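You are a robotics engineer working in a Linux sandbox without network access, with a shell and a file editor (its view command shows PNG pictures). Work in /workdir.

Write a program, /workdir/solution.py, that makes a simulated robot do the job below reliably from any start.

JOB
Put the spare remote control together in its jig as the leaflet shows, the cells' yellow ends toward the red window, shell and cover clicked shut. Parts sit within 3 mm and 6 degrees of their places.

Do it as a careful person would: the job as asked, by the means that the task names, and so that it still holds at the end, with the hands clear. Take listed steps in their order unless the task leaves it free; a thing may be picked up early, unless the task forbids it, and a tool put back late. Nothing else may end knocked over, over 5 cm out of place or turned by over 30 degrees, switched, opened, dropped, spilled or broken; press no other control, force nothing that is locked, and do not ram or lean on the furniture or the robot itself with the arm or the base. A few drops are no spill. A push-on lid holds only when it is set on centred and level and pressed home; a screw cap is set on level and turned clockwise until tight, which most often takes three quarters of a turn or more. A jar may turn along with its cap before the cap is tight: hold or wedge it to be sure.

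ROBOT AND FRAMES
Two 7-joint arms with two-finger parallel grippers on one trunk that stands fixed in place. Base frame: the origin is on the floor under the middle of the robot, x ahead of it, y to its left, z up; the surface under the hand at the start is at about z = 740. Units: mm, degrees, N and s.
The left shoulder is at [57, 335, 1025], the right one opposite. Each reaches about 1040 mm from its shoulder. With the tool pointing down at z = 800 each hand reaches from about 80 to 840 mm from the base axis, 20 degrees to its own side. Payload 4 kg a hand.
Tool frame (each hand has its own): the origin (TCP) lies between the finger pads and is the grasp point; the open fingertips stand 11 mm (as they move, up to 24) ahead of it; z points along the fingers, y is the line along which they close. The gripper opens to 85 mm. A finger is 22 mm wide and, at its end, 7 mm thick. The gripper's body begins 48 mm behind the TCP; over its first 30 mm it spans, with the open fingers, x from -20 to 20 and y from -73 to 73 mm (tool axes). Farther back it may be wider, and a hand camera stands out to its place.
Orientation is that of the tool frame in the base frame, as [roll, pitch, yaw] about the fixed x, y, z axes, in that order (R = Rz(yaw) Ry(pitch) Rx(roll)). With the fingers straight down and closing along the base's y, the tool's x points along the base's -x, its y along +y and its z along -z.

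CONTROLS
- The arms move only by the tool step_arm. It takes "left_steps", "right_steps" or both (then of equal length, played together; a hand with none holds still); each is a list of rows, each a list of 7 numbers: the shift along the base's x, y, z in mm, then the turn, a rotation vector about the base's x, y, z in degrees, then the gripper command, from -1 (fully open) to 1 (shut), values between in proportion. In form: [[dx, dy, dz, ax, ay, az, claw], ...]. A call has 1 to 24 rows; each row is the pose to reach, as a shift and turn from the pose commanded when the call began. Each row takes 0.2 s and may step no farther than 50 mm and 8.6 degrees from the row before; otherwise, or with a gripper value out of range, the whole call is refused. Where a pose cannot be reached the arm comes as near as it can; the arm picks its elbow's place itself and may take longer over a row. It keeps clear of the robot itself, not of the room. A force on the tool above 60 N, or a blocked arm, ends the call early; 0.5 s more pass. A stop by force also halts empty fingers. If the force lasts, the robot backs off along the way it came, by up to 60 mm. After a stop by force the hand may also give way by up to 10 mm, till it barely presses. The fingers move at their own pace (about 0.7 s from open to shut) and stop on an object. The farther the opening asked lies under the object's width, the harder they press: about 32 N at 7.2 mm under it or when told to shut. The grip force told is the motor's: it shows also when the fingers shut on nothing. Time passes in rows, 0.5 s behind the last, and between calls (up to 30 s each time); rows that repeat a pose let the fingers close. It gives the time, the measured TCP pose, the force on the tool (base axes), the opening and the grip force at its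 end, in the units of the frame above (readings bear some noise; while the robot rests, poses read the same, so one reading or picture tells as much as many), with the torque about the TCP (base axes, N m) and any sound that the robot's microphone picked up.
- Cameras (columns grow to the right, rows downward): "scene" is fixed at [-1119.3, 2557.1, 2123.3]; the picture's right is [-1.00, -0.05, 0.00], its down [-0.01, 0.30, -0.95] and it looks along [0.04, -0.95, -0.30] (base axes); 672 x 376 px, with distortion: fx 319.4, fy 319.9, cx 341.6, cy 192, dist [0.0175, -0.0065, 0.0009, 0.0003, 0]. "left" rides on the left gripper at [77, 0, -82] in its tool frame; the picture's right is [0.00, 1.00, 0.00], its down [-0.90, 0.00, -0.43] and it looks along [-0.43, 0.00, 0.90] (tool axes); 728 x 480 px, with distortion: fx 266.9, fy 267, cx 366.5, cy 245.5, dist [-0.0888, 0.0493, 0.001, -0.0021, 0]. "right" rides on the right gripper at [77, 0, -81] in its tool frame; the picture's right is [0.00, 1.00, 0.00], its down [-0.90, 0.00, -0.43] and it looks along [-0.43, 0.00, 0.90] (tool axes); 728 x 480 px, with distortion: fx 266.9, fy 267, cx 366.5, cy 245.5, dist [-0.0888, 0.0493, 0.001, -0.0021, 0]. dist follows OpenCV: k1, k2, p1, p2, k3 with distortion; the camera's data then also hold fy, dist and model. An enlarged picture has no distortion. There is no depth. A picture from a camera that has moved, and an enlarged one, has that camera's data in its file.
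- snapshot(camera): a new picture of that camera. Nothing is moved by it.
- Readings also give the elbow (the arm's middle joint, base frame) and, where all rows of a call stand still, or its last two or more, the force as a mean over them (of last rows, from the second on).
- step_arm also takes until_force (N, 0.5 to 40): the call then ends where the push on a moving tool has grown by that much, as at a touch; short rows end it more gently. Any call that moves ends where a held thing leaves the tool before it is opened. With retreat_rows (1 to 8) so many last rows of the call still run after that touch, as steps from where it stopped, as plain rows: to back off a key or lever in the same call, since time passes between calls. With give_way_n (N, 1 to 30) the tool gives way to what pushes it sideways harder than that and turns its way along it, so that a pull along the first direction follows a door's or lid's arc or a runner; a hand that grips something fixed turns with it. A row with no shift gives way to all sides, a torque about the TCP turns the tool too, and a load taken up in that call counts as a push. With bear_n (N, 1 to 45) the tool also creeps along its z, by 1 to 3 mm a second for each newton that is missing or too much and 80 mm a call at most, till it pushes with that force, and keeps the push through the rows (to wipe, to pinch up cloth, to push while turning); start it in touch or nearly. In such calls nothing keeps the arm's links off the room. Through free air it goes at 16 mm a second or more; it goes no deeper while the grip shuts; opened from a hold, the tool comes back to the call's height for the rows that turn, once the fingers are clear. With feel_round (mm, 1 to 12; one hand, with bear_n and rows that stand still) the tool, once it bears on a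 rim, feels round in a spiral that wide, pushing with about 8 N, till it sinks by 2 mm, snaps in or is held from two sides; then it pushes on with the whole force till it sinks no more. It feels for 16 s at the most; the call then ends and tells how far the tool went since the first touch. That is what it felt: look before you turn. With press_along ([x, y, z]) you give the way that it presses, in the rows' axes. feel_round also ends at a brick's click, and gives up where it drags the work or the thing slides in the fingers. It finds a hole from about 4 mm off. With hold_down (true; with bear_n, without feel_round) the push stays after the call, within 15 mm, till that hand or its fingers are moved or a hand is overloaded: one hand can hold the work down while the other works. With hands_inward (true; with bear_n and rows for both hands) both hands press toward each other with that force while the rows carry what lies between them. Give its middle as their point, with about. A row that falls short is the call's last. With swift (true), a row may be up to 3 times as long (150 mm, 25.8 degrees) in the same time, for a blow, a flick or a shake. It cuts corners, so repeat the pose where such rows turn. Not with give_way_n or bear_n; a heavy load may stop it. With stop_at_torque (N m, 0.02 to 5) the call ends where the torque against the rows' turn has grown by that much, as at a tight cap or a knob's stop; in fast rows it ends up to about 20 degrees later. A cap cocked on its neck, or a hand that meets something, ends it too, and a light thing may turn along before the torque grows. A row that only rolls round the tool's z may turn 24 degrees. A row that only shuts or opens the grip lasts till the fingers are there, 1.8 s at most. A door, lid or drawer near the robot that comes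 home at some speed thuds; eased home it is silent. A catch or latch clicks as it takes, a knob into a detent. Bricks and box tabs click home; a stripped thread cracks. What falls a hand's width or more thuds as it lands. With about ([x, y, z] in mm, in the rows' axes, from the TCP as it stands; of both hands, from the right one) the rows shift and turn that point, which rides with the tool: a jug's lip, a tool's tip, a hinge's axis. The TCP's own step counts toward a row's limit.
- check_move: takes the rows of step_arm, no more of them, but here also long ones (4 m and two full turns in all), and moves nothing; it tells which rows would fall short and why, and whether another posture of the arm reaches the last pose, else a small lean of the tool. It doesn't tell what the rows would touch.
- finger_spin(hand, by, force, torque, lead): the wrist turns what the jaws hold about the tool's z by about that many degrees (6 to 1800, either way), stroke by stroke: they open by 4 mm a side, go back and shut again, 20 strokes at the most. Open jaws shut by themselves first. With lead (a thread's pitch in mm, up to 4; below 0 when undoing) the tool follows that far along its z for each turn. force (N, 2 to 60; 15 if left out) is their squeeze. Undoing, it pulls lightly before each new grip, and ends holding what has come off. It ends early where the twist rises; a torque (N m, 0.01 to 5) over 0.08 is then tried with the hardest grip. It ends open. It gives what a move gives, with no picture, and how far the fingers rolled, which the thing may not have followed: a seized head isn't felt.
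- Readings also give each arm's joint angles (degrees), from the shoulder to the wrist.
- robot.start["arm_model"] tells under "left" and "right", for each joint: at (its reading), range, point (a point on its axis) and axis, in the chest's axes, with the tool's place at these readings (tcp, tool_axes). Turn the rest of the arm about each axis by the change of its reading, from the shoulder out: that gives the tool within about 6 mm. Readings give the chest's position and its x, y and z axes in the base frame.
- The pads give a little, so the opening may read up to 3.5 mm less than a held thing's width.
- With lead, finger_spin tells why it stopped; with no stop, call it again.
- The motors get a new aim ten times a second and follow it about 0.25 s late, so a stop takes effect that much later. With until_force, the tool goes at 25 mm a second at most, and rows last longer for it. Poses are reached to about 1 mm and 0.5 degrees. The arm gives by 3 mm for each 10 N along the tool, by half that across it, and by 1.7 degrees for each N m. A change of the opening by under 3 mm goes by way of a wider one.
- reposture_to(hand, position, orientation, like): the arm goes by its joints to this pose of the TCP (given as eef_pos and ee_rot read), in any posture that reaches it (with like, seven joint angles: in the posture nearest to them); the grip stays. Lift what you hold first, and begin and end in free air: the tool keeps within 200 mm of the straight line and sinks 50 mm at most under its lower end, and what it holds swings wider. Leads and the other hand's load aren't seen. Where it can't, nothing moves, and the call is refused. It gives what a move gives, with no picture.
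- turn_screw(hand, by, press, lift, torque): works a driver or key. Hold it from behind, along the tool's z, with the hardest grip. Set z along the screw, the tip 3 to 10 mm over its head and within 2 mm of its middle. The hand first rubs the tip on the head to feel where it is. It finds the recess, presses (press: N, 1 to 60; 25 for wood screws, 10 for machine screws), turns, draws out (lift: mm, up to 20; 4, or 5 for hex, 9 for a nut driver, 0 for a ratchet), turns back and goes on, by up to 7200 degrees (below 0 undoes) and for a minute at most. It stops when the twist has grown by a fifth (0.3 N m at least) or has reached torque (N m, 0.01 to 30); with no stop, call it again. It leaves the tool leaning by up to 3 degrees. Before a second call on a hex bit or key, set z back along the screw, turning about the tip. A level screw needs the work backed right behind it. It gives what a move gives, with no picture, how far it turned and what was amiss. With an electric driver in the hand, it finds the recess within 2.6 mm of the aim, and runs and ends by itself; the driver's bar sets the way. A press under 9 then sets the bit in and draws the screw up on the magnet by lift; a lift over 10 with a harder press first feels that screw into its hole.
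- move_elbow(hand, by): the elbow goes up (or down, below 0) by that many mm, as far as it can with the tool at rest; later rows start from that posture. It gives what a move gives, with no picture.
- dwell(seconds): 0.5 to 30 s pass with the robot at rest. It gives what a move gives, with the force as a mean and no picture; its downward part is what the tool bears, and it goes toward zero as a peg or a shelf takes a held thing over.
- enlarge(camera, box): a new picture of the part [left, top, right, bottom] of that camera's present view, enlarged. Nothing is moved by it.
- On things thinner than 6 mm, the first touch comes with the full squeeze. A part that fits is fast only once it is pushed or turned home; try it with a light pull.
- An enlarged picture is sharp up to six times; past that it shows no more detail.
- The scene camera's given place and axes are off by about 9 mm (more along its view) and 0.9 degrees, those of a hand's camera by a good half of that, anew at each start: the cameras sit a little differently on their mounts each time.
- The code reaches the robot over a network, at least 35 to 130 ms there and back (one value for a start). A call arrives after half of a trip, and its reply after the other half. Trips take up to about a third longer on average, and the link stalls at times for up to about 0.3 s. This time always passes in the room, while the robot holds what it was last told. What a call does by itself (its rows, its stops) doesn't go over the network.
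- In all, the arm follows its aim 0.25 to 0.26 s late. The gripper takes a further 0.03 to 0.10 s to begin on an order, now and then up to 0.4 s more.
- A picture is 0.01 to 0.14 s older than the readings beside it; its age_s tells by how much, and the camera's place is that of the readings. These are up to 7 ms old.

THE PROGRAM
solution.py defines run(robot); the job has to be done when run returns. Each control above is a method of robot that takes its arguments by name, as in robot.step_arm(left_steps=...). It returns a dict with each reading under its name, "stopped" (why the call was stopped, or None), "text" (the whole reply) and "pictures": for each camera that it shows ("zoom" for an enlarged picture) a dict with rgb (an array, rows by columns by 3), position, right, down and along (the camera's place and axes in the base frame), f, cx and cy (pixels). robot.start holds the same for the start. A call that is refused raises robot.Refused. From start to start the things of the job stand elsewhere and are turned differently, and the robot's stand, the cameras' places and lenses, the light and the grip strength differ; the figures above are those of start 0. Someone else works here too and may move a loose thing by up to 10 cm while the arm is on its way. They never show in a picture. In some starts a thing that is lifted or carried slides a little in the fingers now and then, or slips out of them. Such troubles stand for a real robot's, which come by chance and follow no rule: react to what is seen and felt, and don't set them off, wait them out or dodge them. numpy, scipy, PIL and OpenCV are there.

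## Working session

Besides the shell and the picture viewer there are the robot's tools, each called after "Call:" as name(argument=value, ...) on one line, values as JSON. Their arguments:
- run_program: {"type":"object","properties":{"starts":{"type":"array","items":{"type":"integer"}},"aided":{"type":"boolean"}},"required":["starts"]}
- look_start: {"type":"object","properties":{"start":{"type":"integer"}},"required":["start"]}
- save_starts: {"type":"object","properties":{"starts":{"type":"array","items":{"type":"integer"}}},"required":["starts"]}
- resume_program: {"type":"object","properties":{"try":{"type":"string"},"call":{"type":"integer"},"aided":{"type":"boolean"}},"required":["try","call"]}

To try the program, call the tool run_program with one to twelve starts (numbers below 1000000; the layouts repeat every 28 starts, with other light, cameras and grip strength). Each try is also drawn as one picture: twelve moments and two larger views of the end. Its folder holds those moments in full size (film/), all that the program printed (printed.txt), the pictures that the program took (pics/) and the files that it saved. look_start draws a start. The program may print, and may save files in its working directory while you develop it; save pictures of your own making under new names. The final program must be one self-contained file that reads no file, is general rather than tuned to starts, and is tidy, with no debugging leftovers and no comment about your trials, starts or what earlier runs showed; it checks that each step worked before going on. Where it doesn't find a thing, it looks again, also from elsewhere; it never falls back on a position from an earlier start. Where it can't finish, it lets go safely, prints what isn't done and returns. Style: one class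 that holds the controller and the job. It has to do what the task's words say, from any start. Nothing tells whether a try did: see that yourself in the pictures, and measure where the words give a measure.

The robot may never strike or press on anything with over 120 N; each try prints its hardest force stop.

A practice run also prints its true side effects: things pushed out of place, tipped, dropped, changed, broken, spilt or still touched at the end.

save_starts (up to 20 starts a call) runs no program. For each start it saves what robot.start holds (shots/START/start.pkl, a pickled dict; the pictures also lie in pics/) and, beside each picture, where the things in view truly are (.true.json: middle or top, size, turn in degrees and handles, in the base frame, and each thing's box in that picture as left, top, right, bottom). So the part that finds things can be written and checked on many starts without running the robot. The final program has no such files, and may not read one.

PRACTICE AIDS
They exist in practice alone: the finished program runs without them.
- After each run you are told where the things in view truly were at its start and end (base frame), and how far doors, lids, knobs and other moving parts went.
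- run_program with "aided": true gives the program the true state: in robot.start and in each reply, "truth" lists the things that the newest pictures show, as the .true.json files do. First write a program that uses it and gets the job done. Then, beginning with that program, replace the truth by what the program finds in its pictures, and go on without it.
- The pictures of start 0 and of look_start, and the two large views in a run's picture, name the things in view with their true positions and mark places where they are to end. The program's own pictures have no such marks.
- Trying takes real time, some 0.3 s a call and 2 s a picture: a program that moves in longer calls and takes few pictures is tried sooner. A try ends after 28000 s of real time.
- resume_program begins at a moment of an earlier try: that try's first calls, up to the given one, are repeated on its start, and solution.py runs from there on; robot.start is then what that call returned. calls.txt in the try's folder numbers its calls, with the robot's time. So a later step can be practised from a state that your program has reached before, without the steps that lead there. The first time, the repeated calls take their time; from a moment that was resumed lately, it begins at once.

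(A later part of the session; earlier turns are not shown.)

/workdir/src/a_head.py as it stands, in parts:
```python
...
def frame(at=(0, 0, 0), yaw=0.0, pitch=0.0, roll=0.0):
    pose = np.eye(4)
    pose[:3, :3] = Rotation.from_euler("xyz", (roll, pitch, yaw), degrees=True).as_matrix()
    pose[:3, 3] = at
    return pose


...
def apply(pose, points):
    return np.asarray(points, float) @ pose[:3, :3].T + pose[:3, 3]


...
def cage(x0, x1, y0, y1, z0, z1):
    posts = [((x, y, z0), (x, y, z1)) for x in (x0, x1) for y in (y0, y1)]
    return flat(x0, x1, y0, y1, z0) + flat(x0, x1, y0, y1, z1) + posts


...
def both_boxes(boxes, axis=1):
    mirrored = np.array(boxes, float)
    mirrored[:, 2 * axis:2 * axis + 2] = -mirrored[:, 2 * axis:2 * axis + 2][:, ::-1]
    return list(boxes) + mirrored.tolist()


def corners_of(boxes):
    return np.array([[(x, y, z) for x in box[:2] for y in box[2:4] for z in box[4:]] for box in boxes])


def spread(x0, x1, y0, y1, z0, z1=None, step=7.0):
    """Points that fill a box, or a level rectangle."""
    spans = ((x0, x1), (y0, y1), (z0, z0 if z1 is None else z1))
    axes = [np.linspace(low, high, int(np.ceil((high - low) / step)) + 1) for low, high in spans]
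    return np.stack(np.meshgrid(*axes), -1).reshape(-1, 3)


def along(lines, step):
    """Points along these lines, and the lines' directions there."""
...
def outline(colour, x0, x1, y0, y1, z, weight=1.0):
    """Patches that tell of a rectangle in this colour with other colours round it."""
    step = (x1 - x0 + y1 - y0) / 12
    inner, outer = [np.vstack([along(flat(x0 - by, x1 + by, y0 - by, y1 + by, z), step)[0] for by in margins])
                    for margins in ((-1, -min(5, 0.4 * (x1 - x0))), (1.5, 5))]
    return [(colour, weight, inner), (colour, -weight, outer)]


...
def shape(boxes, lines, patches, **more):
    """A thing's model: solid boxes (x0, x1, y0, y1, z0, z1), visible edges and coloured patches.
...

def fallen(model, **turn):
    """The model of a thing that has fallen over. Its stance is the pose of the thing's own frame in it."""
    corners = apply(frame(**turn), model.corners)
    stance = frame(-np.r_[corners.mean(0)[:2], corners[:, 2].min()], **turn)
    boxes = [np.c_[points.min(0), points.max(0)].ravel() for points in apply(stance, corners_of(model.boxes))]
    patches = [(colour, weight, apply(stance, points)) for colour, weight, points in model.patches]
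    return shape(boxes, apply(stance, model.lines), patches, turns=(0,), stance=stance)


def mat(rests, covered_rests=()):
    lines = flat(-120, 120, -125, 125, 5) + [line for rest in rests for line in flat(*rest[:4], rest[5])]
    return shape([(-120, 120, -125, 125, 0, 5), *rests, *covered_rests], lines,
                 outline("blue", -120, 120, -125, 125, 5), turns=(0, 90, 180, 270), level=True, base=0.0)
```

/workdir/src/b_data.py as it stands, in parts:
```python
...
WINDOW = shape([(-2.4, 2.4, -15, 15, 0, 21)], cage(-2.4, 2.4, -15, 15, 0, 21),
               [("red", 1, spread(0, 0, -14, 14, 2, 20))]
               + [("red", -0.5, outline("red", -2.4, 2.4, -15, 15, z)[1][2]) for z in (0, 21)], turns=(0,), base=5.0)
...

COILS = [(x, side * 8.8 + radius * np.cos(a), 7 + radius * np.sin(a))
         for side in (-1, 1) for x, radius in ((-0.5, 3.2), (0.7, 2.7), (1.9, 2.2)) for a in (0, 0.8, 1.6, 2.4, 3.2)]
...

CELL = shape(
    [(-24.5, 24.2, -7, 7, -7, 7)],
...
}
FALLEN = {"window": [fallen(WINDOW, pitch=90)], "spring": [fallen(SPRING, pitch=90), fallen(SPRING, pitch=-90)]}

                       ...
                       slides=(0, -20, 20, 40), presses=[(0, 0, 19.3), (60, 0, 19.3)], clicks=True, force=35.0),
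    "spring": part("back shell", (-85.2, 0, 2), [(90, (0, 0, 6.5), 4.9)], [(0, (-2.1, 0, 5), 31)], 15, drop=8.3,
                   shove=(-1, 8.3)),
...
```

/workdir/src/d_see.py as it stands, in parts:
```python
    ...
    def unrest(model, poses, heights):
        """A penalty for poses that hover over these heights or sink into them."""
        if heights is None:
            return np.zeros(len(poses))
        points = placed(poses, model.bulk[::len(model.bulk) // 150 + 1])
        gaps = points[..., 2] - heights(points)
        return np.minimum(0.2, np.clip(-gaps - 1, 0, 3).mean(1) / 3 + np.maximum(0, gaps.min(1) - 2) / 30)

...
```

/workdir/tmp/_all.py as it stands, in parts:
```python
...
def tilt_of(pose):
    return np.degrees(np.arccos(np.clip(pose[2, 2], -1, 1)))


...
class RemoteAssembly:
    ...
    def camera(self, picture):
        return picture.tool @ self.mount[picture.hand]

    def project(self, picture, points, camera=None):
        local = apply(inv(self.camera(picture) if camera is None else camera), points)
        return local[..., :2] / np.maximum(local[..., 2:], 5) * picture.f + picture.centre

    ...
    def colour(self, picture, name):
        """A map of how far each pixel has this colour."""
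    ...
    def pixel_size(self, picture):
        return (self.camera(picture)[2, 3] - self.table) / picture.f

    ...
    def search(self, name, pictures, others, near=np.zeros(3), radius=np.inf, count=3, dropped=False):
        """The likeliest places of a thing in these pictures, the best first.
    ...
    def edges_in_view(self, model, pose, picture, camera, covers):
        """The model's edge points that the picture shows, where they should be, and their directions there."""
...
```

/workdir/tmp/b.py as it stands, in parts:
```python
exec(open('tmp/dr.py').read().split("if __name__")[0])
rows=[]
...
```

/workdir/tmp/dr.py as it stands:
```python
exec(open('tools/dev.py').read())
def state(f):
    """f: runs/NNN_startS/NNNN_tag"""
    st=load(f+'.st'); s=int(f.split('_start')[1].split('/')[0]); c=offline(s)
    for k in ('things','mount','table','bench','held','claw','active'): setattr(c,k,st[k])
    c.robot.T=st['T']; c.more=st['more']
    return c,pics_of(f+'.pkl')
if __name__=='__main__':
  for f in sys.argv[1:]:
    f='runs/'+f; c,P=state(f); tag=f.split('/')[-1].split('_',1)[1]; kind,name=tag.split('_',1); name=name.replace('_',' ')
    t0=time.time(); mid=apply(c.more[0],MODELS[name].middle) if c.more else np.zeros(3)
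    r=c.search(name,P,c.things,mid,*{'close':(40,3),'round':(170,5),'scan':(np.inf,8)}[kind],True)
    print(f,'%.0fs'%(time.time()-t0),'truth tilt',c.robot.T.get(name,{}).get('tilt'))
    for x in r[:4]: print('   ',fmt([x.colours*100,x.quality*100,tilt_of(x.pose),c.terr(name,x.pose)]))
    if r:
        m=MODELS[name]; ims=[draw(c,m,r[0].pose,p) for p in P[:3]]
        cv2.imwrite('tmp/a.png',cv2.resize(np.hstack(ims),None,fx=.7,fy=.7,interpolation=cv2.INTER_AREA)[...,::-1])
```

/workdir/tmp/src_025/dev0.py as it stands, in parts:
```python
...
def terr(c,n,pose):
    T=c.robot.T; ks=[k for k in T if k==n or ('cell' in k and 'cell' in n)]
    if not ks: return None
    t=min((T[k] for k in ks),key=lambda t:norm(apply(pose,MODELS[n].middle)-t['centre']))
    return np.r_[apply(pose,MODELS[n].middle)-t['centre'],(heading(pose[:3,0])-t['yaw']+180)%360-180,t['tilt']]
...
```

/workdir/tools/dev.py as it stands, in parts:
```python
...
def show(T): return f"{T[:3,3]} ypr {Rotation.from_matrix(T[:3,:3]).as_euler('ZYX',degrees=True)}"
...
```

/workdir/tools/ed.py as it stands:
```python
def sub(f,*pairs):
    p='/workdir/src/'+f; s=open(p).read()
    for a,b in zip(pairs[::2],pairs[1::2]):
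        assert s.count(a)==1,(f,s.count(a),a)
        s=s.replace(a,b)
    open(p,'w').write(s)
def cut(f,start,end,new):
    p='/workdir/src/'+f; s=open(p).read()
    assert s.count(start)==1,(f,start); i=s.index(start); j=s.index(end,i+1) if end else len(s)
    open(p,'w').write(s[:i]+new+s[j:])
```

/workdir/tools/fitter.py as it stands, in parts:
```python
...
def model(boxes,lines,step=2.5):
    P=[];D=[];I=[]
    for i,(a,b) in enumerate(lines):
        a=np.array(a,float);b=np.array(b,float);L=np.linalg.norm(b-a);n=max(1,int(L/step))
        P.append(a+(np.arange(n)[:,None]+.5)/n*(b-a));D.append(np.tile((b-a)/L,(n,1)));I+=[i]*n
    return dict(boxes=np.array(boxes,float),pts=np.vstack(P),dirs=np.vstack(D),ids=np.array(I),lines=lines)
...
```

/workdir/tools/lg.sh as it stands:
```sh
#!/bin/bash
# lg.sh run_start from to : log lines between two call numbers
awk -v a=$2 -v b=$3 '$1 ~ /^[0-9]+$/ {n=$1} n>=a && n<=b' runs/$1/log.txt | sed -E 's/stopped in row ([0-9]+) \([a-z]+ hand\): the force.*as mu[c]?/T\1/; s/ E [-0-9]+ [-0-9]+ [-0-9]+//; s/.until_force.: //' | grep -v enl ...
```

View /workdir/tmp/a.png

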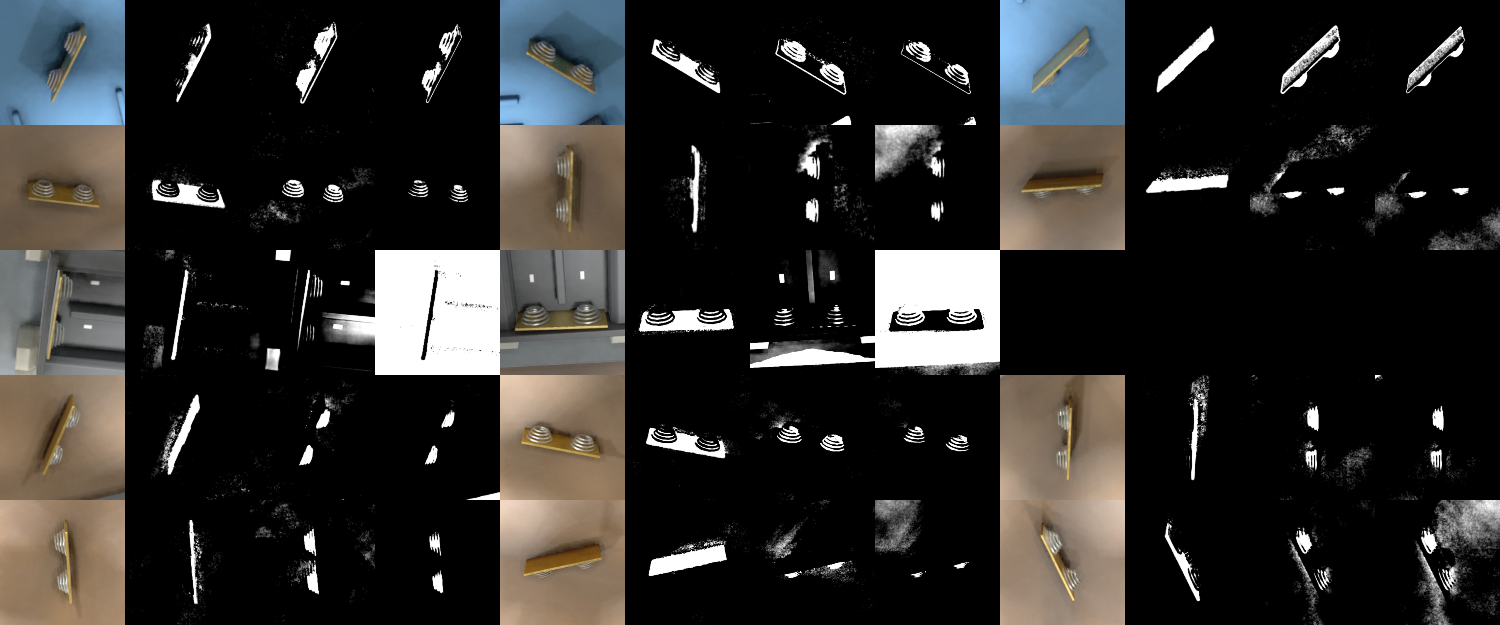

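```bash
cd /workdir; export OMP_NUM_THREADS=1; cat > tmp/e.py <<'EOF'
exec(open('tools/ed.py').read())
cut('b_data.py','COILS = [','CELL = shape','''COILS = np.array([(x, side * 8.8 + radius * np.cos(a), 7 + radius * np.sin(a)) for side in (-1, 1)
                  for x, radius in ((1.6, 3.2), (2.8, 2.7), (4, 2.2)) for a in (0, 0.8, 1.6, 2.4, 3.2)])
SPRING = shape(
    [(-0.4, 0.4, -15.5, 15.5, 0, 13.5)] + both_boxes([(0.4, 2.4, 5.3, 12.3, 3.5, 10.5)]),
    cage(-0.4, 0.4, -15.5, 15.5, 0, 13.5),
    [("brass", 1, spread(0, 0, -15, 15, 0.6, 13.2, 3)), ("brass", -1, along(cage(-2, 2, -17, 17, -1.5, 15), 2)[0]),
     ("steel", 0.4, COILS), ("steel", -0.4, COILS * (-1, 1, 1))])

''')
sub('b_data.py','''FALLEN = {"window": [fallen(WINDOW, pitch=90)], "spring": [fallen(SPRING, pitch=90), fallen(SPRING, pitch=-90)]}''',
'''FALLEN = {"window": [fallen(WINDOW, 90)],
          "spring": [fallen(SPRING, 90), fallen(SPRING, -90, ("steel", 0.4, COILS), ("brass", -0.4, COILS))]}''',
'(-85.2, 0, 2), [(90, (0, 0, 6.5), 4.9)], [(0, (-2.1, 0, 5), 31)]','(-87.3, 0, 2), [(90, (2.1, 0, 6.5), 4.9)], [(0, (0, 0, 5), 31)]')
cut('a_head.py','def fallen(','def mat(','''def fallen(model, pitch, *patches):
    """The model of a thing that has fallen over. Its stance is the pose of the thing's own frame in it."""
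    corners = apply(frame(pitch=pitch), model.corners)
    stance = frame(-np.r_[corners.mean(0)[:2], corners[:, 2].min()], pitch=pitch)
    boxes = [np.c_[points.min(0), points.max(0)].ravel() for points in apply(stance, corners_of(model.boxes))]
    patches = (outline(model.patches[0][0], *boxes[0][:4], boxes[0][5])
               + [(colour, weight, apply(stance, points)) for colour, weight, points in patches])
    return shape(boxes, apply(stance, model.lines), patches, turns=(0,), stance=stance)


''')
sub('d_see.py','''        """A penalty for poses that hover over these heights or sink into them."""
        if heights is None:
            return np.zeros(len(poses))
''','''        """A penalty for poses that lean far, hover over these heights or sink into them."""
        leaning = np.maximum(0, 0.72 - poses[:, 2, 2]) * 3
        if heights is None:
            return leaning
''','''        return np.minimum(0.2, np.clip(-gaps - 1''','''        return leaning + np.minimum(0.2, np.clip(-gaps - 1''')
EOF
python3 tmp/e.py; time python3 tmp/bm.py spring,window close,round '0[12]?' all
```

```text
multiprocessing.pool.RemoteTraceback: 
"""
Traceback (most recent call last):
  File "/workdir/tmp/bm.py", line 15, in one
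    c,P=state(f); kind,name=f.split('/')[-1].split('_',1)[1].split('_',1); name=name.replace('_',' ')
        ~~~~~^^^
  File "<string>", line 5, in state
KeyError: 'bench'
"""

The above exception was the direct cause of the following exception:

Traceback (most recent call last):
  File "/workdir/tmp/bm.py", line 39, in <module>
    for o in p.imap(one,fs):
             ~~~~~~^^^^^^^^
KeyError: 'bench'

real	0m0.471s
user	0m0.378s
sys	0m0.114s
```

```bash
cd /workdir; export OMP_NUM_THREADS=1; time python3 tmp/bm.py spring,window close,round '02?' all
```

```text
MISS 020_start28/0292_close_spring          d   1 tilt  0   2s T -                F 0.60(0.82/0.39) [-1.0 1.0 1.0 -1.0] t14
ok   020_start28/0314_close_spring          d   1 tilt  0   4s T 0.77(1.05/0.50)  F 0.69(0.95/0.43) [-1.0 -0.0 3.0 1.0] t12
ok   020_start30/0314_close_spring          d   1 tilt  0   2s T 0.77(0.98/0.57)  F 0.36(0.40/0.32) [7.0 -10.0 1.0 1.0] t25
ok   020_start32/0337_close_spring          d   0 tilt  0   2s T 0.78(0.95/0.60)  F 0.70(0.83/0.58) [2.0 -0.0 4.0 0.0] t0
ok   025_start37/0498_close_spring          d   2 tilt  0   2s T 0.88(1.08/0.69)  F 0.70(0.88/0.51) [-2.0 -2.0 1.0 -1.0] t17
out  025_start37/0521_close_spring          d 121 tilt 90   4s T -                F 0.24(0.15/0.60) [-128.0 -49.0 24.0 18.0] t92
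out  025_start37/0540_close_spring          d 147 tilt 90   4s T -                F 0.26(0.01/0.51) [-111.0 -48.0 28.0 152.0] t75
out  025_start37/0549_close_spring          d 225 tilt 90   4s T -                F 0.39(0.57/0.27) [-167.0 -157.0 19.0 152.0] t40
out  025_start37/0558_close_spring          d 200 tilt 90   4s T -                F 0.36(0.54/0.22) [-167.0 -152.0 14.0 150.0] t4
out  025_start37/0567_close_spring          d 174 tilt 90   4s T -                F 0.39(0.52/0.25) [-163.0 -151.0 15.0 149.0] t30
ok   025_start37/0576_close_spring          d   2 tilt 90   4s T 0.74(0.87/0.62)  F 0.55(0.76/0.50) [2.0 -4.0 -1.0 -119.0] t44
out  025_start38/0312_close_spring          d 257 tilt  0   2s T -                F 0.37(0.39/0.35) [66.0 279.0 -5.0 -44.0] t29
out  025_start38/0323_close_spring          d 261 tilt  0   4s T -                F 0.34(0.32/0.38) [67.0 263.0 -1.0 136.0] t4
out  025_start38/0342_close_spring          d 241 tilt  0   5s T -                F 0.30(0.03/0.57) [-110.0 182.0 22.0 -51.0] t96
out  025_start38/0352_close_spring          d 277 tilt  0   5s T -                F 0.31(0.00/0.61) [-7.0 285.0 5.0 -140.0] t24
out  025_start38/0361_close_spring          d 204 tilt  0   5s T -                F 0.26(0.28/0.36) [-85.0 198.0 27.0 140.0] t38
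MISS 025_start38/0370_close_spring          d   2 tilt  0   5s T -                F 0.78(0.93/0.64) [-1.0 -1.0 1.0 -0.0] t9
ok   025_start38/0399_close_spring          d   1 tilt  0   4s T 0.94(1.05/0.83)  F 0.49(0.51/0.56) [-2.0 2.0 2.0 -0.0] t34
ok   025_start40/0374_close_spring          d   0 tilt  0   2s T 0.85(1.08/0.61)  F 0.51(0.69/0.33) [1.0 -1.0 6.0 0.0] t15
out  025_start41/0327_close_spring          d 738 tilt  0   2s T -                F 0.26(0.12/0.40) [353.0 632.0 1.0 -114.0] t18
out  025_start41/0345_close_spring          d 672 tilt  0   5s T -                F 0.25(0.13/0.37) [174.0 632.0 0.0 -113.0] t15
out  025_start41/0354_close_spring          d 684 tilt  0   5s T -                F 0.20(0.05/0.36) [303.0 629.0 0.0 67.0] t19
out  025_start41/0363_close_spring          d 654 tilt  0   4s T -                F 0.22(0.23/0.25) [175.0 635.0 6.0 -113.0] t18
ok   025_start41/0372_close_spring          d   2 tilt  0   5s T 0.80(1.02/0.58)  F 0.53(0.73/0.39) [0.0 0.0 -3.0 1.0] t132
ok   025_start41/0393_close_spring          d  42 tilt  0   4s T 0.90(1.05/0.74)  F 0.83(0.93/0.74) [-0.0 1.0 0.0 -0.0] t7
out  025_start41/0402_close_spring          d 105 tilt  0   5s T -                F 0.34(0.32/0.40) [135.0 76.0 34.0 -79.0] t43
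out  025_start41/0422_close_spring          d  74 tilt  0   4s T -                F 0.41(0.20/0.61) [74.0 -57.0 42.0 -79.0] t15
out  025_start41/0431_close_spring          d 104 tilt  0   4s T -                F 0.35(0.25/0.45) [99.0 61.0 30.0 104.0] t116
out  025_start41/0440_close_spring          d  82 tilt  0   5s T -                F 0.45(0.57/0.34) [63.0 -54.0 17.0 -96.0] t27
out  025_start41/0455_close_spring          d  78 tilt  0   4s T -                F 0.38(0.50/0.31) [59.0 -49.0 7.0 -57.0] t107
ok   025_start41/0473_close_spring          d  64 tilt  0   5s T 1.04(1.18/0.91)  F 0.41(0.61/0.21) [80.0 -61.0 48.0 -71.0] t36
ok   025_start41/0482_close_spring          d  61 tilt  0   5s T 0.98(1.04/0.92)  F 0.35(0.45/0.34) [-1.0 -1.0 -6.0 -180.0] t119
ok   025_start41/0490_close_spring          d  62 tilt  0   5s T 1.06(1.16/0.96)  F 0.87(1.09/0.64) [1.0 2.0 1.0 1.0] t8
out  025_start41/0499_close_spring          d  92 tilt  0   5s T -                F 0.40(0.54/0.44) [59.0 -52.0 8.0 -46.0] t109
ok   025_start41/0507_close_spring          d   2 tilt  0   5s T 0.98(1.13/0.83)  F 0.77(0.92/0.66) [2.0 1.0 1.0 0.0] t17
out  025_start42/0520_close_spring          d 694 tilt  0   2s T -                F 0.22(0.07/0.36) [164.0 675.0 -17.0 -57.0] t14
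out  025_start42/0541_close_spring          d 667 tilt  0   5s T -                F 0.28(0.14/0.42) [-0.0 678.0 -0.0 -56.0] t12
out  025_start42/0549_close_spring          d 670 tilt  0   5s T -                F 0.30(0.10/0.51) [-55.0 676.0 1.0 124.0] t14
out  025_start42/0557_close_spring          d 673 tilt  0   4s T -                F 0.28(0.07/0.49) [-30.0 696.0 0.0 124.0] t5
MISS 025_start42/0568_close_spring          d   2 tilt  0   5s T -                F 0.74(0.98/0.50) [1.0 -1.0 1.0 1.0] t8
MISS 025_start42/0586_close_spring          d   1 tilt  0   4s T -                F 0.75(0.89/0.60) [1.0 -2.0 1.0 0.0] t9
ok   025_start37/0530_round_spring          d 121 tilt 90   5s T 0.89(0.81/0.97)  F 0.58(0.54/0.63) [-30.0 -75.0 14.0 111.0] t102
out  025_start38/0333_round_spring          d 261 tilt  0   4s T -                F 0.47(0.34/0.66) [68.0 265.0 1.0 135.0] t25
out  025_start41/0336_round_spring          d 738 tilt  0   4s T -                F 0.31(-0.01/0.63) [194.0 625.0 5.0 65.0] t33
MISS 025_start41/0411_round_spring          d  42 tilt  0   5s T -                F 0.67(0.62/0.83) [-1.0 2.0 -0.0 0.0] t17
ok   025_start41/0464_round_spring          d  78 tilt  0   5s T 0.76(0.66/0.86)  F 0.57(0.56/0.58) [59.0 -51.0 11.0 116.0] t3
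out  025_start42/0530_round_spring          d 694 tilt  0   4s T -                F 0.29(0.03/0.54) [115.0 680.0 -5.0 178.0] t91
ok   020_start28/0200_close_window          d   0 tilt  0   1s T 0.82(0.99/0.64)  F -
ok   020_start30/0178_close_window          d   1 tilt  0   1s T 0.83(1.00/0.67)  F -
ok   020_start32/0224_close_window          d   1 tilt  0   1s T 0.75(0.97/0.53)  F -
ok   020_start33/0198_close_window          d   1 tilt  0   1s T 0.81(1.00/0.62)  F -
ok   025_start37/0269_close_window          d   2 tilt  0   1s T 0.84(1.00/0.67)  F -
out  025_start37/0291_close_window          d  75 tilt  0   2s T -                F 0.15(0.00/0.34) [31.0 41.0 5.0 180.0] t36
ok   025_start37/0309_close_window          d   1 tilt  0   3s T 0.86(0.99/0.73)  F 0.44(0.43/0.52) [1.0 -5.0 1.0 -1.0] t27
ok   025_start38/0208_close_window          d   1 tilt  0   1s T 0.84(0.99/0.70)  F -
ok   025_start39/0202_close_window          d   2 tilt  0   1s T 0.78(0.95/0.60)  F -
out  025_start39/0224_close_window          d  68 tilt  0   3s T -                F 0.10(0.00/0.21) [45.0 75.0 -0.0 -179.0] t31
ok   025_start39/0240_close_window          d   0 tilt  0   3s T 0.89(1.00/0.82)  F 0.40(0.53/0.29) [-0.0 1.0 -1.0 -179.0] t118
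ok   025_start39/0263_close_window          d  12 tilt 90   3s T 0.90(1.00/0.79)  F 0.49(0.68/0.38) [-0.0 2.0 6.0 4.0] t40
ok   025_start39/0271_close_window          d   0 tilt 90   3s T 0.83(0.98/0.69)  F 0.57(0.77/0.40) [-0.0 -2.0 6.0 180.0] t42
ok   025_start39/0295_close_window          d   1 tilt 90   3s T 0.84(1.00/0.71)  F 0.56(0.78/0.35) [-0.0 -3.0 7.0 -87.0] t41
ok   025_start39/0320_close_window          d  22 tilt 90   3s T 0.54(0.59/0.83)  F 0.48(0.58/0.38) [2.0 4.0 11.0 149.0] t27
RANK 025_start39/0328_close_window          d   1 tilt 90   3s T 0.51(0.54/0.81)  F 0.54(0.72/0.37) [1.0 4.0 10.0 148.0] t29
RANK 025_start39/0338_close_window          d   1 tilt 90   3s T 0.48(0.55/0.73)  F 0.56(0.75/0.38) [1.0 4.0 9.0 148.0] t29
RANK 025_start39/0355_close_window          d   1 tilt 90   3s T 0.51(0.56/0.79)  F 0.55(0.76/0.35) [0.0 4.0 8.0 149.0] t25
RANK 025_start39/0365_close_window          d   1 tilt 90   3s T 0.53(0.58/0.82)  F 0.58(0.78/0.38) [1.0 4.0 9.0 -34.0] t29
RANK 025_start39/0381_close_window          d   1 tilt 90   3s T 0.50(0.57/0.77)  F 0.57(0.78/0.36) [1.0 4.0 9.0 -32.0] t29
ok   025_start40/0273_close_window          d   1 tilt  0   2s T 0.82(1.00/0.64)  F -
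ok   025_start41/0255_close_window          d   1 tilt  0   2s T 0.85(1.00/0.70)  F -
ok   025_start42/0415_close_window          d   1 tilt  0   1s T 0.86(0.94/0.79)  F -
ok   025_start37/0300_round_window          d  75 tilt  0   3s T 0.79(0.83/0.75)  F 0.45(0.53/0.45) [3.0 -2.0 4.0 176.0] t43
ok   025_start39/0232_round_window          d  68 tilt  0   3s T 0.90(0.92/0.88)  F 0.62(0.77/0.52) [2.0 1.0 4.0 -174.0] t30
RANK 025_start39/0346_round_window          d   1 tilt 90   3s T 0.59(0.55/0.96)  F 0.62(0.71/0.53) [0.0 4.0 10.0 -31.0] t26
RANK 025_start39/0373_round_window          d   1 tilt 90   3s T 0.59(0.55/0.97)  F 0.66(0.72/0.61) [1.0 4.0 10.0 -34.0] t29
spring {'ok  ': 15, 'RANK': 0, 'MISS': 5, 'out ': 27} true min [0.74 0.77 0.77 0.78] false max [0.6  0.74 0.75 0.78]
window {'ok  ': 18, 'RANK': 7, 'MISS': 0, 'out ': 2} true min [0.48 0.5  0.51 0.51] false max [0.1  0.15]
real	2m7.848s
user	4m11.220s
sys	0m1.313s
```

```bash
cd /workdir; export OMP_NUM_THREADS=1; cat > tmp/c.py <<'EOF'
exec(open('tmp/dr.py').read().split("if __name__")[0])
rows=[]
for f in sys.argv[1:]:
    c,P=state('runs/'+f); kind,name=f.split('/')[-1].split('_',1)[1].split('_',1); name=name.replace('_',' ')
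    c.things.pop(name,None); m=MODELS[name]
    mid=apply(c.more[0],m.middle); r=c.search(name,P,c.things,mid,*{'close':(40,3),'round':(170,5),'set':(30,3)}[kind],True)
    for x in r[:4]: print(f,fmt([x.score*100,x.colours*100,x.quality*100,tilt_of(x.pose),c.terr(name,x.pose)]))
    row=[]
    for p in P:
        t=c.robot.T[name]; u=c.project(p,np.array(t['centre'],float)); h=int(.8*norm(m.high-m.low)/c.pixel_size(p)); S=250
        M=np.float32([[S/(2*h),0,S/2-u[0]*S/(2*h)],[0,S/(2*h),S/2-u[1]*S/(2*h)]])
        w=lambda im:cv2.warpAffine(im,M,(S,S))
        im=w((255*np.clip(p.image/np.percentile(p.image,99.5),0,1)**.6).astype(np.uint8))
        for q in c.edges_in_view(m,r[0].pose,p,c.camera(p),())[1]:
            q=M@np.r_[q,1]; cv2.circle(im,(int(q[0]*16),int(q[1]*16)),16,(255,0,255),-1,cv2.LINE_AA,4)
        row+=[im,w(np.dstack([np.uint8(255*c.colour(p,m.patches[0][0]))]*3))]
    r=np.hstack(row); rows.append(np.pad(r,((0,0),(0,1500-r.shape[1]),(0,0))))
cv2.imwrite('tmp/a.png',np.vstack(rows)[...,::-1])
EOF
python3 tmp/c.py 025_start39/0328_close_window 020_start28/0292_close_spring 025_start38/0370_close_spring 025_start42/0586_close_spring
```

```text
025_start39/0328_close_window [54.2 71.9 36.50 28.8 [0.9 3.8 9.9 148.4 90.0]]
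025_start39/0328_close_window [53.6 71.9 35.24 28.8 [0.9 3.7 10.0 -31.5 90.0]]
025_start39/0328_close_window [50.9 54.1 81.08 85.1 [0.3 -0.5 0.9 145.6 90.0]]
025_start39/0328_close_window [46.0 55.2 70.09 92.2 [0.3 -0.8 1.6 -149.8 90.0]]
020_start28/0292_close_spring [67.3 86.1 48.41 9.3 [-1.0 2.2 0.3 0.0 0.0]]
020_start28/0292_close_spring [63.0 81.1 44.87 14.0 [-0.6 2.5 0.7 -1.8 0.0]]
020_start28/0292_close_spring [34.9 56.2 35.29 45.1 [-0.1 -2.4 -3.6 1.3 0.0]]
020_start28/0292_close_spring [30.3 43.8 20.78 120.9 [-0.4 -1.6 -3.4 1.5 0.0]]
025_start38/0370_close_spring [78.5 93.1 63.88 8.8 [-1.4 -0.8 1.0 -0.0 0.0]]
025_start38/0370_close_spring [61.1 71.2 51.01 11.1 [1.4 -3.7 0.7 0.0 0.0]]
025_start38/0370_close_spring [42.1 50.2 36.64 69.8 [0.5 0.7 -5.9 -178.6 0.0]]
025_start38/0370_close_spring [41.6 49.8 36.37 109.5 [0.5 0.7 -5.9 177.7 0.0]]
025_start42/0586_close_spring [74.5 88.6 60.48 9.4 [1.2 -2.0 1.2 0.1 0.0]]
025_start42/0586_close_spring [59.7 68.0 51.35 16.3 [-0.7 -4.6 2.3 -0.2 0.0]]
025_start42/0586_close_spring [56.3 62.7 51.50 34.0 [-0.4 -3.5 5.2 -0.0 0.0]]
025_start42/0586_close_spring [47.8 57.2 38.27 48.2 [-0.3 -0.0 0.5 6.6 0.0]]
```

View /workdir/tmp/a.png

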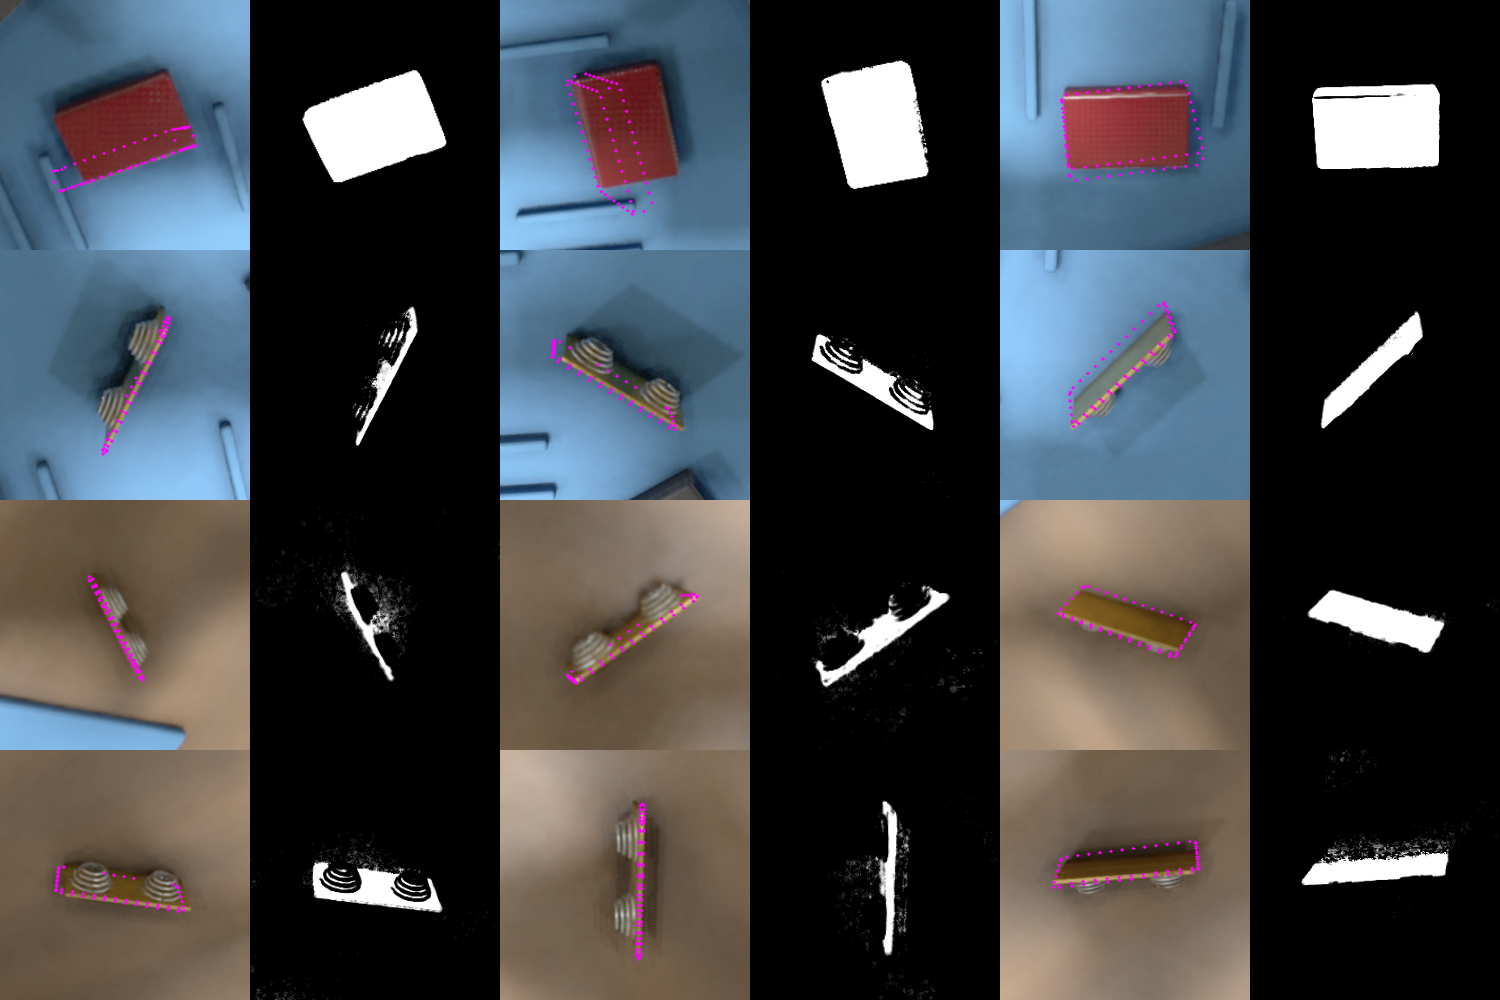

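```bash
cd /workdir; export OMP_NUM_THREADS=1; cat > tmp/d.py <<'EOF'
exec(open('tmp/dr.py').read().split("if __name__")[0])
c,P=state('runs/025_start39/0328_close_window')
for n,p in c.things.items(): print(n,show(p),c.terr(n,p))
print(c.robot.T['window'])
EOF
python3 tmp/d.py; grep -n "" runs/025_start39/notes.txt | sed -n 1,20p
```

```text
jig [680.07  49.9  740.  ] ypr [-90.01   0.     0.  ] [ 0.07 -0.1  -0.   -0.01  0.  ]
leaflet [875.15  48.75 740.  ] ypr [-89.9   0.   -0. ] [-3.35 -1.09  3.8   0.1   0.  ]
back shell [ 749.6  -199.47  750.21] ypr [-169.34    1.42   -1.08] [ -4.6   13.31   1.86 -15.34   3.  ]
cover [ 600.81 -378.81  745.09] ypr [-142.6     0.56   -6.23] [-4.99  4.87  2.57 -2.6   6.  ]
first cell [811.99 -25.16 747.03] ypr [99.61  1.26  0.03] [ 0.01 -1.31  0.03 -1.39  0.  ]
second cell [589.17 -50.32 744.06] ypr [21.56  0.73  0.02] [ -0.97  -1.38  -2.94  -0.44 156.  ]
spring [582.92 -23.11 736.06] ypr [-108.09   -8.29    0.16] [-1.1  -2.12 -4.11 -0.09  0.  ]
keypad mat [710.62 362.52 740.  ] ypr [-83.57  -0.01  -0.01] [-0.38  2.52  0.5   0.43  0.  ]
battery mat [ 705.33 -231.88  739.99] ypr [-86.83   0.    -0.01] [-3.67 -1.88 -0.01  1.17  0.  ]
front shell [680.48  49.47 756.63] ypr [-90.08   0.12  -0.03] [-0.52 -0.54  0.28 -0.08  0.  ]
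keypad [680.11  34.33 752.71] ypr [-90.12   0.17  -0.04] [ 0.12 -0.19 -0.64 -0.12  0.  ]
board [680.67  53.43 760.2 ] ypr [-90.24   0.2   -3.22] [ 1.06 -0.59 -0.01 -0.24  0.  ]
{'name': 'red window', 'centre': [663.0, -183.0, 747.0], 'size': [5.0, 30.0, 21.0], 'yaw': 127.0, 'tilt': 90, 'foot_top_z': [745.0, 750.0]}
1:57 cal right [0.0 -0.2 -0.0 0.2 0.0]
2:57 cal left [0.1 -0.1 -0.0 -0.0 0.0]
3:57 found front shell 1.2 0.95 [0.2 1.7 1.7 0.4 0.0]
4:57 found back shell 0.9 0.86 [-1.6 0.3 1.9 -0.3 2.0]
5:57 found keypad 1.3 1.00 [0.2 1.2 1.2 0.5 0.0]
6:57 found board 1.0 0.89 [-0.1 1.5 1.4 0.7 0.0]
7:57 found cover 0.9 0.94 [0.0 -0.1 2.6 0.4 6.0]
8:57 found first cell 0.9 0.81 [0.0 -1.3 0.0 -1.4 0.0]
9:57 found second cell 0.9 0.81 [-1.0 -1.4 -2.9 -0.4 156.0]
10:57 found window 0.7 0.83 [0.6 -2.1 0.7 -180.0 0.0]
11:57 found spring 0.6 0.94 [-0.5 -0.1 -4.4 -0.1 0.0]
12:57 found keypad mat 0.7 0.83 [-0.4 2.5 0.5 0.4 0.0]
13:57 found battery mat 0.8 0.67 [0.3 -0.9 -0.0 0.2 0.0]
14:60 table -0.5
15:69 seen front shell [1.2 0.94 0.2 [0.2 -0.0 -0.0 0.4 0.0]]
16:69 plan front shell left 0.0 52 68 True 0.0
17:72 hover front shell [-0.5 0.1 0.4 0.1 0.0 0.1] 0.96
18:74 miss [-0.6 0.5 -0.2] 77.7
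19:76 grip front shell [-0.5 0.8 -0.2 0.0 -0.2 -0.0] 52.0
20:78 held front shell [-0.3 0.1 0.3 0.1 0.0 -0.0] 0.88 [-0.3 0.1 0.4 0.2 0.0 -0.0] 0.92 52.0
```

```bash
cd /workdir; sed -n '/seen window/,$p' runs/025_start39/notes.txt | cut -c1-170 | head -60; tools/lg.sh 025_start39 270 318
```

```text
202 seen window [0.9 0.64 0.9 [0.8 -0.4 0.9 -179.9 0.0]]
202 plan window right 0.0 4.8 20.8 True 0.0
205 hover window [-0.1 -0.4 0.1 0.1 -0.4 -0.4] 0.83
207 miss [0.9 0.1 0.5] 77.8
208 miss [-0.2 -0.1 -0.6] 77.5
210 grip window [0.3 -0.1 -0.6 -0.3 -0.1 0.1] 4.8
212 held window [-0.2 -0.0 0.0 0.6 -0.2 -0.1] 0.63 [-0.0 -0.6 0.8 0.5 -0.6 -0.1] 0.84 4.8
212 INJECT window 80
213 SETBACK window it slipped from the fingers
224 seen window
240 seen window [1.0 0.83 0.9 [-0.5 -0.3 -0.8 180.0 0.0]]
240 plan window right 0.0 4.8 20.8 True 0.0
243 hover window [-0.3 -0.4 0.1 0.3 -0.8 -0.1] 0.75
245 miss [0.3 0.8 -0.2] 63.9
246 miss [0.3 -0.5 0.9] 63.7
247 miss [0.4 -0.5 -1.6] 63.7
250 grip window [-0.6 -0.6 0.6 -0.1 -0.1 0.1] 4.9
251 SETBACK window it slipped from the fingers
252 SETBACK window stopped in row 1 (right hand): the held thing left the tool; the commanded pose is now the measured one
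263 seen window [1.0 0.79 92.6 [-0.0 -0.3 0.2 11.5 90.0]]
271 seen window [1.0 0.69 91.5 [-0.2 -0.2 0.2 164.1 90.0]]
271 plan window left 45.0 30.0 46.0 False 0.6
277 hover window [-0.3 0.2 -0.5 0.3 -0.1 -0.1] 0.51
279 miss [-0.0 -0.0 -0.1] 58.5
281 grip window [0.1 -1.1 -1.2 0.2 -0.2 0.1] 30.1
281 INJECT window 200
282 SETBACK window it slipped from the fingers
295 seen window [1.0 0.69 91.6 [0.1 -0.6 0.4 93.1 90.0]]
295 plan window left 45.0 30.0 46.0 False 0.6
299 hover window [-0.3 0.2 -0.2 0.2 0.1 -0.1] 0.55
301 miss [0.6 -0.3 1.2] 57.2
302 miss [-0.6 -0.3 0.1] 56.9
304 grip window [0.7 -1.8 -1.3 0.0 -0.2 -0.3] 31.6
306 held window [0.0 0.8 -1.6 -0.2 -0.4 0.0] 0.34 [1.0 0.5 -1.8 -2.2 3.5 0.1] 0.94 31.6
308 SETBACK window it slipped from the fingers
320 seen window [0.7 0.88 89.7 [0.4 -0.8 0.8 26.3 90.0]]
328 seen window [0.6 0.75 93.0 [0.3 -0.5 0.9 148.1 90.0]]
328 SETBACK window no hand can move the window to a free place
338 seen window [0.5 0.72 89.2 [0.2 -0.6 0.3 113.4 90.0]]
355 seen window [0.5 0.80 95.7 [-0.1 -0.7 0.3 -24.5 90.0]]
355 SETBACK window no hand can move the window to a free place
365 seen window [0.5 0.70 89.5 [0.1 -0.5 0.2 83.0 90.0]]
381 seen window [0.6 0.74 97.2 [0.2 -0.6 0.9 147.3 90.0]]
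381 SETBACK window no hand can move the window to a free place
270 t576 step r 1 P 661.1 -149.1 801.4 R 179.8 0.0 -104.0 g 85.2 F 0 0 0 J 17 56 0 61 -1 62 -120  
## seen window [1.0 0.69 91.5 [-0.2 -0.2 0.2 164.1 90.0]]
## plan window left 45.0 30.0 46.0 False 0.6
272 t580 step r 10 P 358.1 -444.7 940.7 R -180.0 0.2 -141.2 g 85.2 F 1 0 -0 J -7 9 17 118 -3 53 -116  
273 t582 repo r 0 P 360.3 -445.3 940.0 R -180.0 0.1 -141.2 g 85.2 F -0 -0 0 J -21 10 1 118 -0 53 -120  
274 t590 repo l 0 P 361.5 446.5 938.0 R 179.8 0.1 -86.0 g 85.4 F -0 1 -1 J -23 10 -2 117 1 53 106  
275 t594 step l 15 P 656.4 -113.4 795.0 R 179.5 -46.5 -87.5 g 46.6 F 0 -0 0 J 9 68 -27 62 -31 40 94  
276 t597 repo l 0 P 656.8 -116.4 794.0 R 179.2 -46.3 -87.5 g 46.6 F 0 0 -0 J 19 66 -3 62 -58 49 106  
## hover window [-0.3 0.2 -0.5 0.3 -0.1 -0.1] 0.51
278 t599 step l 9 P 656.6 -143.4 770.4 R 179.2 -46.3 -87.5 g 46.6 F 1 -0 1 J 22 69 -3 59 -58 48 105 {6} 
279 t600 step l 3 P 657.4 -142.6 770.3 R 179.2 -46.3 -87.5 g 46.6 F 1 -0 1 J 21 69 -3 58 -58 48 105  
## miss [-0.0 -0.0 -0.1] 58.5
280 t602 step l 3 P 658.5 -141.8 771.1 R 179.5 -46.3 -87.6 g 33.7 F 3 2 2 J 21 69 -3 59 -58 48 105  
281 t604 step l 5 P 658.4 -141.8 771.1 R 179.7 -46.3 -87.6 g 30.1 F 2 2 3 J 21 69 -3 59 -58 47 105  
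## grip window [0.1 -1.1 -1.2 0.2 -0.2 0.1] 30.1
## INJECT window 200
282 t606 step l 7 P 656.4 -143.0 788.0 R 179.5 -46.5 -87.4 g 19.5 F 2 0 -0 J 21 67 -3 60 -58 48 104  
## SETBACK window it slipped from the fingers
283 t607 step l 2 P 656.3 -143.0 788.0 R 179.5 -46.5 -87.4 g 19.5 F -1 1 0 J 21 67 -3 60 -58 48 104  
284 t608 step l 4 P 656.7 -143.1 824.2 R 179.5 -46.5 -87.4 g 19.5 F 0 -0 -1 J 22 64 -1 60 -57 50 101  
285 t612 step l 15 P 360.7 447.4 938.0 R -179.9 -0.2 -80.1 g 19.5 F -0 0 1 J 4 10 30 118 -7 53 110  
286 t614 repo l 0 P 360.3 446.2 939.9 R -179.8 -0.1 -80.1 g 19.5 F 0 1 -1 J -19 10 3 118 -1 53 102  
287 t617 step r 10 P 656.1 -152.6 800.1 R 179.8 -0.3 -103.9 g 85.2 F 0 -1 0 J 12 56 -10 63 10 62 -126  
289 t618 step r 1 P 654.6 -154.6 799.8 R -180.0 0.0 -104.0 g 85.2 F -0 -0 0 J 12 56 -10 64 10 61 -126  
290 t624 repo r 0 P 655.7 -153.0 800.0 R 179.8 0.2 -3.5 g 85.2 F 0 -0 1 J 16 56 -1 63 1 61 -21  
291 t625 step r 1 P 646.2 -160.1 802.2 R 179.9 0.2 -4.1 g 85.2 F 0 -1 0 J 16 54 -1 66 1 60 -21  
293 t631 repo r 0 P 645.9 -159.8 801.9 R -179.9 0.2 97.1 g 85.2 F -0 -1 -1 J 16 54 -1 67 1 59 80  
294 t632 step r 1 P 657.7 -170.6 802.1 R -179.9 0.2 96.1 g 85.2 F 0 -0 -0 J 14 55 -1 64 1 61 80  
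## seen window [1.0 0.69 91.6 [0.1 -0.6 0.4 93.1 90.0]]
## plan window left 45.0 30.0 46.0 False 0.6
296 t636 step r 10 P 361.0 -444.6 938.8 R -179.9 -0.2 59.4 g 85.2 F 0 0 0 J -12 10 11 118 -3 53 84  
297 t640 step l 15 P 657.3 -120.6 793.4 R 179.9 -46.5 -89.8 g 46.2 F 0 1 -1 J 10 70 -26 60 -30 42 94  
298 t642 repo l 0 P 657.8 -118.2 793.5 R -179.8 -46.4 -89.8 g 46.2 F 1 -0 -1 J 20 66 -2 60 -57 51 107  
## hover window [-0.3 0.2 -0.2 0.2 0.1 -0.1] 0.55
300 t644 step l 9 P 657.4 -143.7 768.9 R -179.9 -46.4 -89.8 g 46.2 F -0 1 2 J 22 70 -3 57 -57 49 106 {6} 
301 t646 step l 3 P 657.4 -143.6 768.9 R -179.8 -46.4 -89.8 g 46.2 F -0 -0 0 J 22 70 -3 57 -57 49 106  
## miss [0.6 -0.3 1.2] 57.2
302 t647 step l 3 P 658.6 -143.6 770.0 R -179.8 -46.4 -89.8 g 46.2 F 0 -1 -1 J 22 70 -3 57 -57 49 106  
## miss [-0.6 -0.3 0.1] 56.9
303 t648 step l 3 P 660.1 -143.1 771.1 R -179.5 -46.4 -89.9 g 32.8 F 3 1 2 J 21 70 -3 57 -57 49 106  
304 t655 step l 5 P 659.8 -143.4 771.5 R 179.8 -46.4 -89.3 g 31.6 F 2 2 3 J 22 70 -3 57 -57 49 105  
## grip window [0.7 -1.8 -1.3 0.0 -0.2 -0.3] 31.6
305 t656 step l 4 P 658.1 -143.3 805.3 R 179.6 -46.5 -89.3 g 31.6 F 0 -0 -2 J 22 67 -2 57 -56 51 102  
## held window [0.0 0.8 -1.6 -0.2 -0.4 0.0] 0.34 [1.0 0.5 -1.8 -2.2 3.5 0.1] 0.94 31.6
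307 t658 step l 2 P 657.4 -142.3 834.1 R 179.5 -46.5 -89.3 g 31.3 F 0 -0 -2 J 22 64 -2 57 -55 53 100  
308 t661 repo l 0 P 657.5 -142.6 834.6 R 138.4 -22.3 -22.9 g 19.8 F -0 0 0 J 23 64 2 57 -58 54 43  
## SETBACK window it slipped from the fingers
309 t662 step l 2 P 657.7 -142.4 834.6 R 138.4 -22.3 -22.9 g 19.8 F 0 -0 0 J 23 64 2 57 -58 54 43  
310 t667 step l 15 P 360.4 445.9 940.7 R 179.9 0.1 -21.6 g 19.8 F -1 0 -0 J 6 10 31 118 -7 54 51  
311 t669 repo l 0 P 360.5 445.5 939.6 R 180.0 -0.1 -21.5 g 19.8 F 0 -1 -1 J -20 10 1 118 -0 53 43  
312 t672 step r 10 P 655.4 -172.6 809.8 R -179.9 0.0 95.7 g 85.2 F -0 1 0 J 14 54 -2 65 2 61 80  
314 t673 step r 1 P 656.3 -171.7 808.6 R -179.9 -0.1 95.7 g 85.2 F 0 1 0 J 14 54 -2 64 2 61 80  
315 t679 repo r 0 P 655.1 -172.9 809.9 R 179.9 0.1 -5.7 g 85.2 F 1 0 0 J 15 54 0 65 -0 61 -20  
316 t680 step r 1 P 642.3 -162.8 811.1 R 179.9 0.0 -4.6 g 85.2 F -0 -1 0 J 16 53 0 68 0 60 -21  
318 t686 repo r 0 P 641.9 -163.2 811.0 R -179.8 0.0 -104.7 g 85.2 F 0 0 -1 J 17 52 2 68 -2 59 -120  
```

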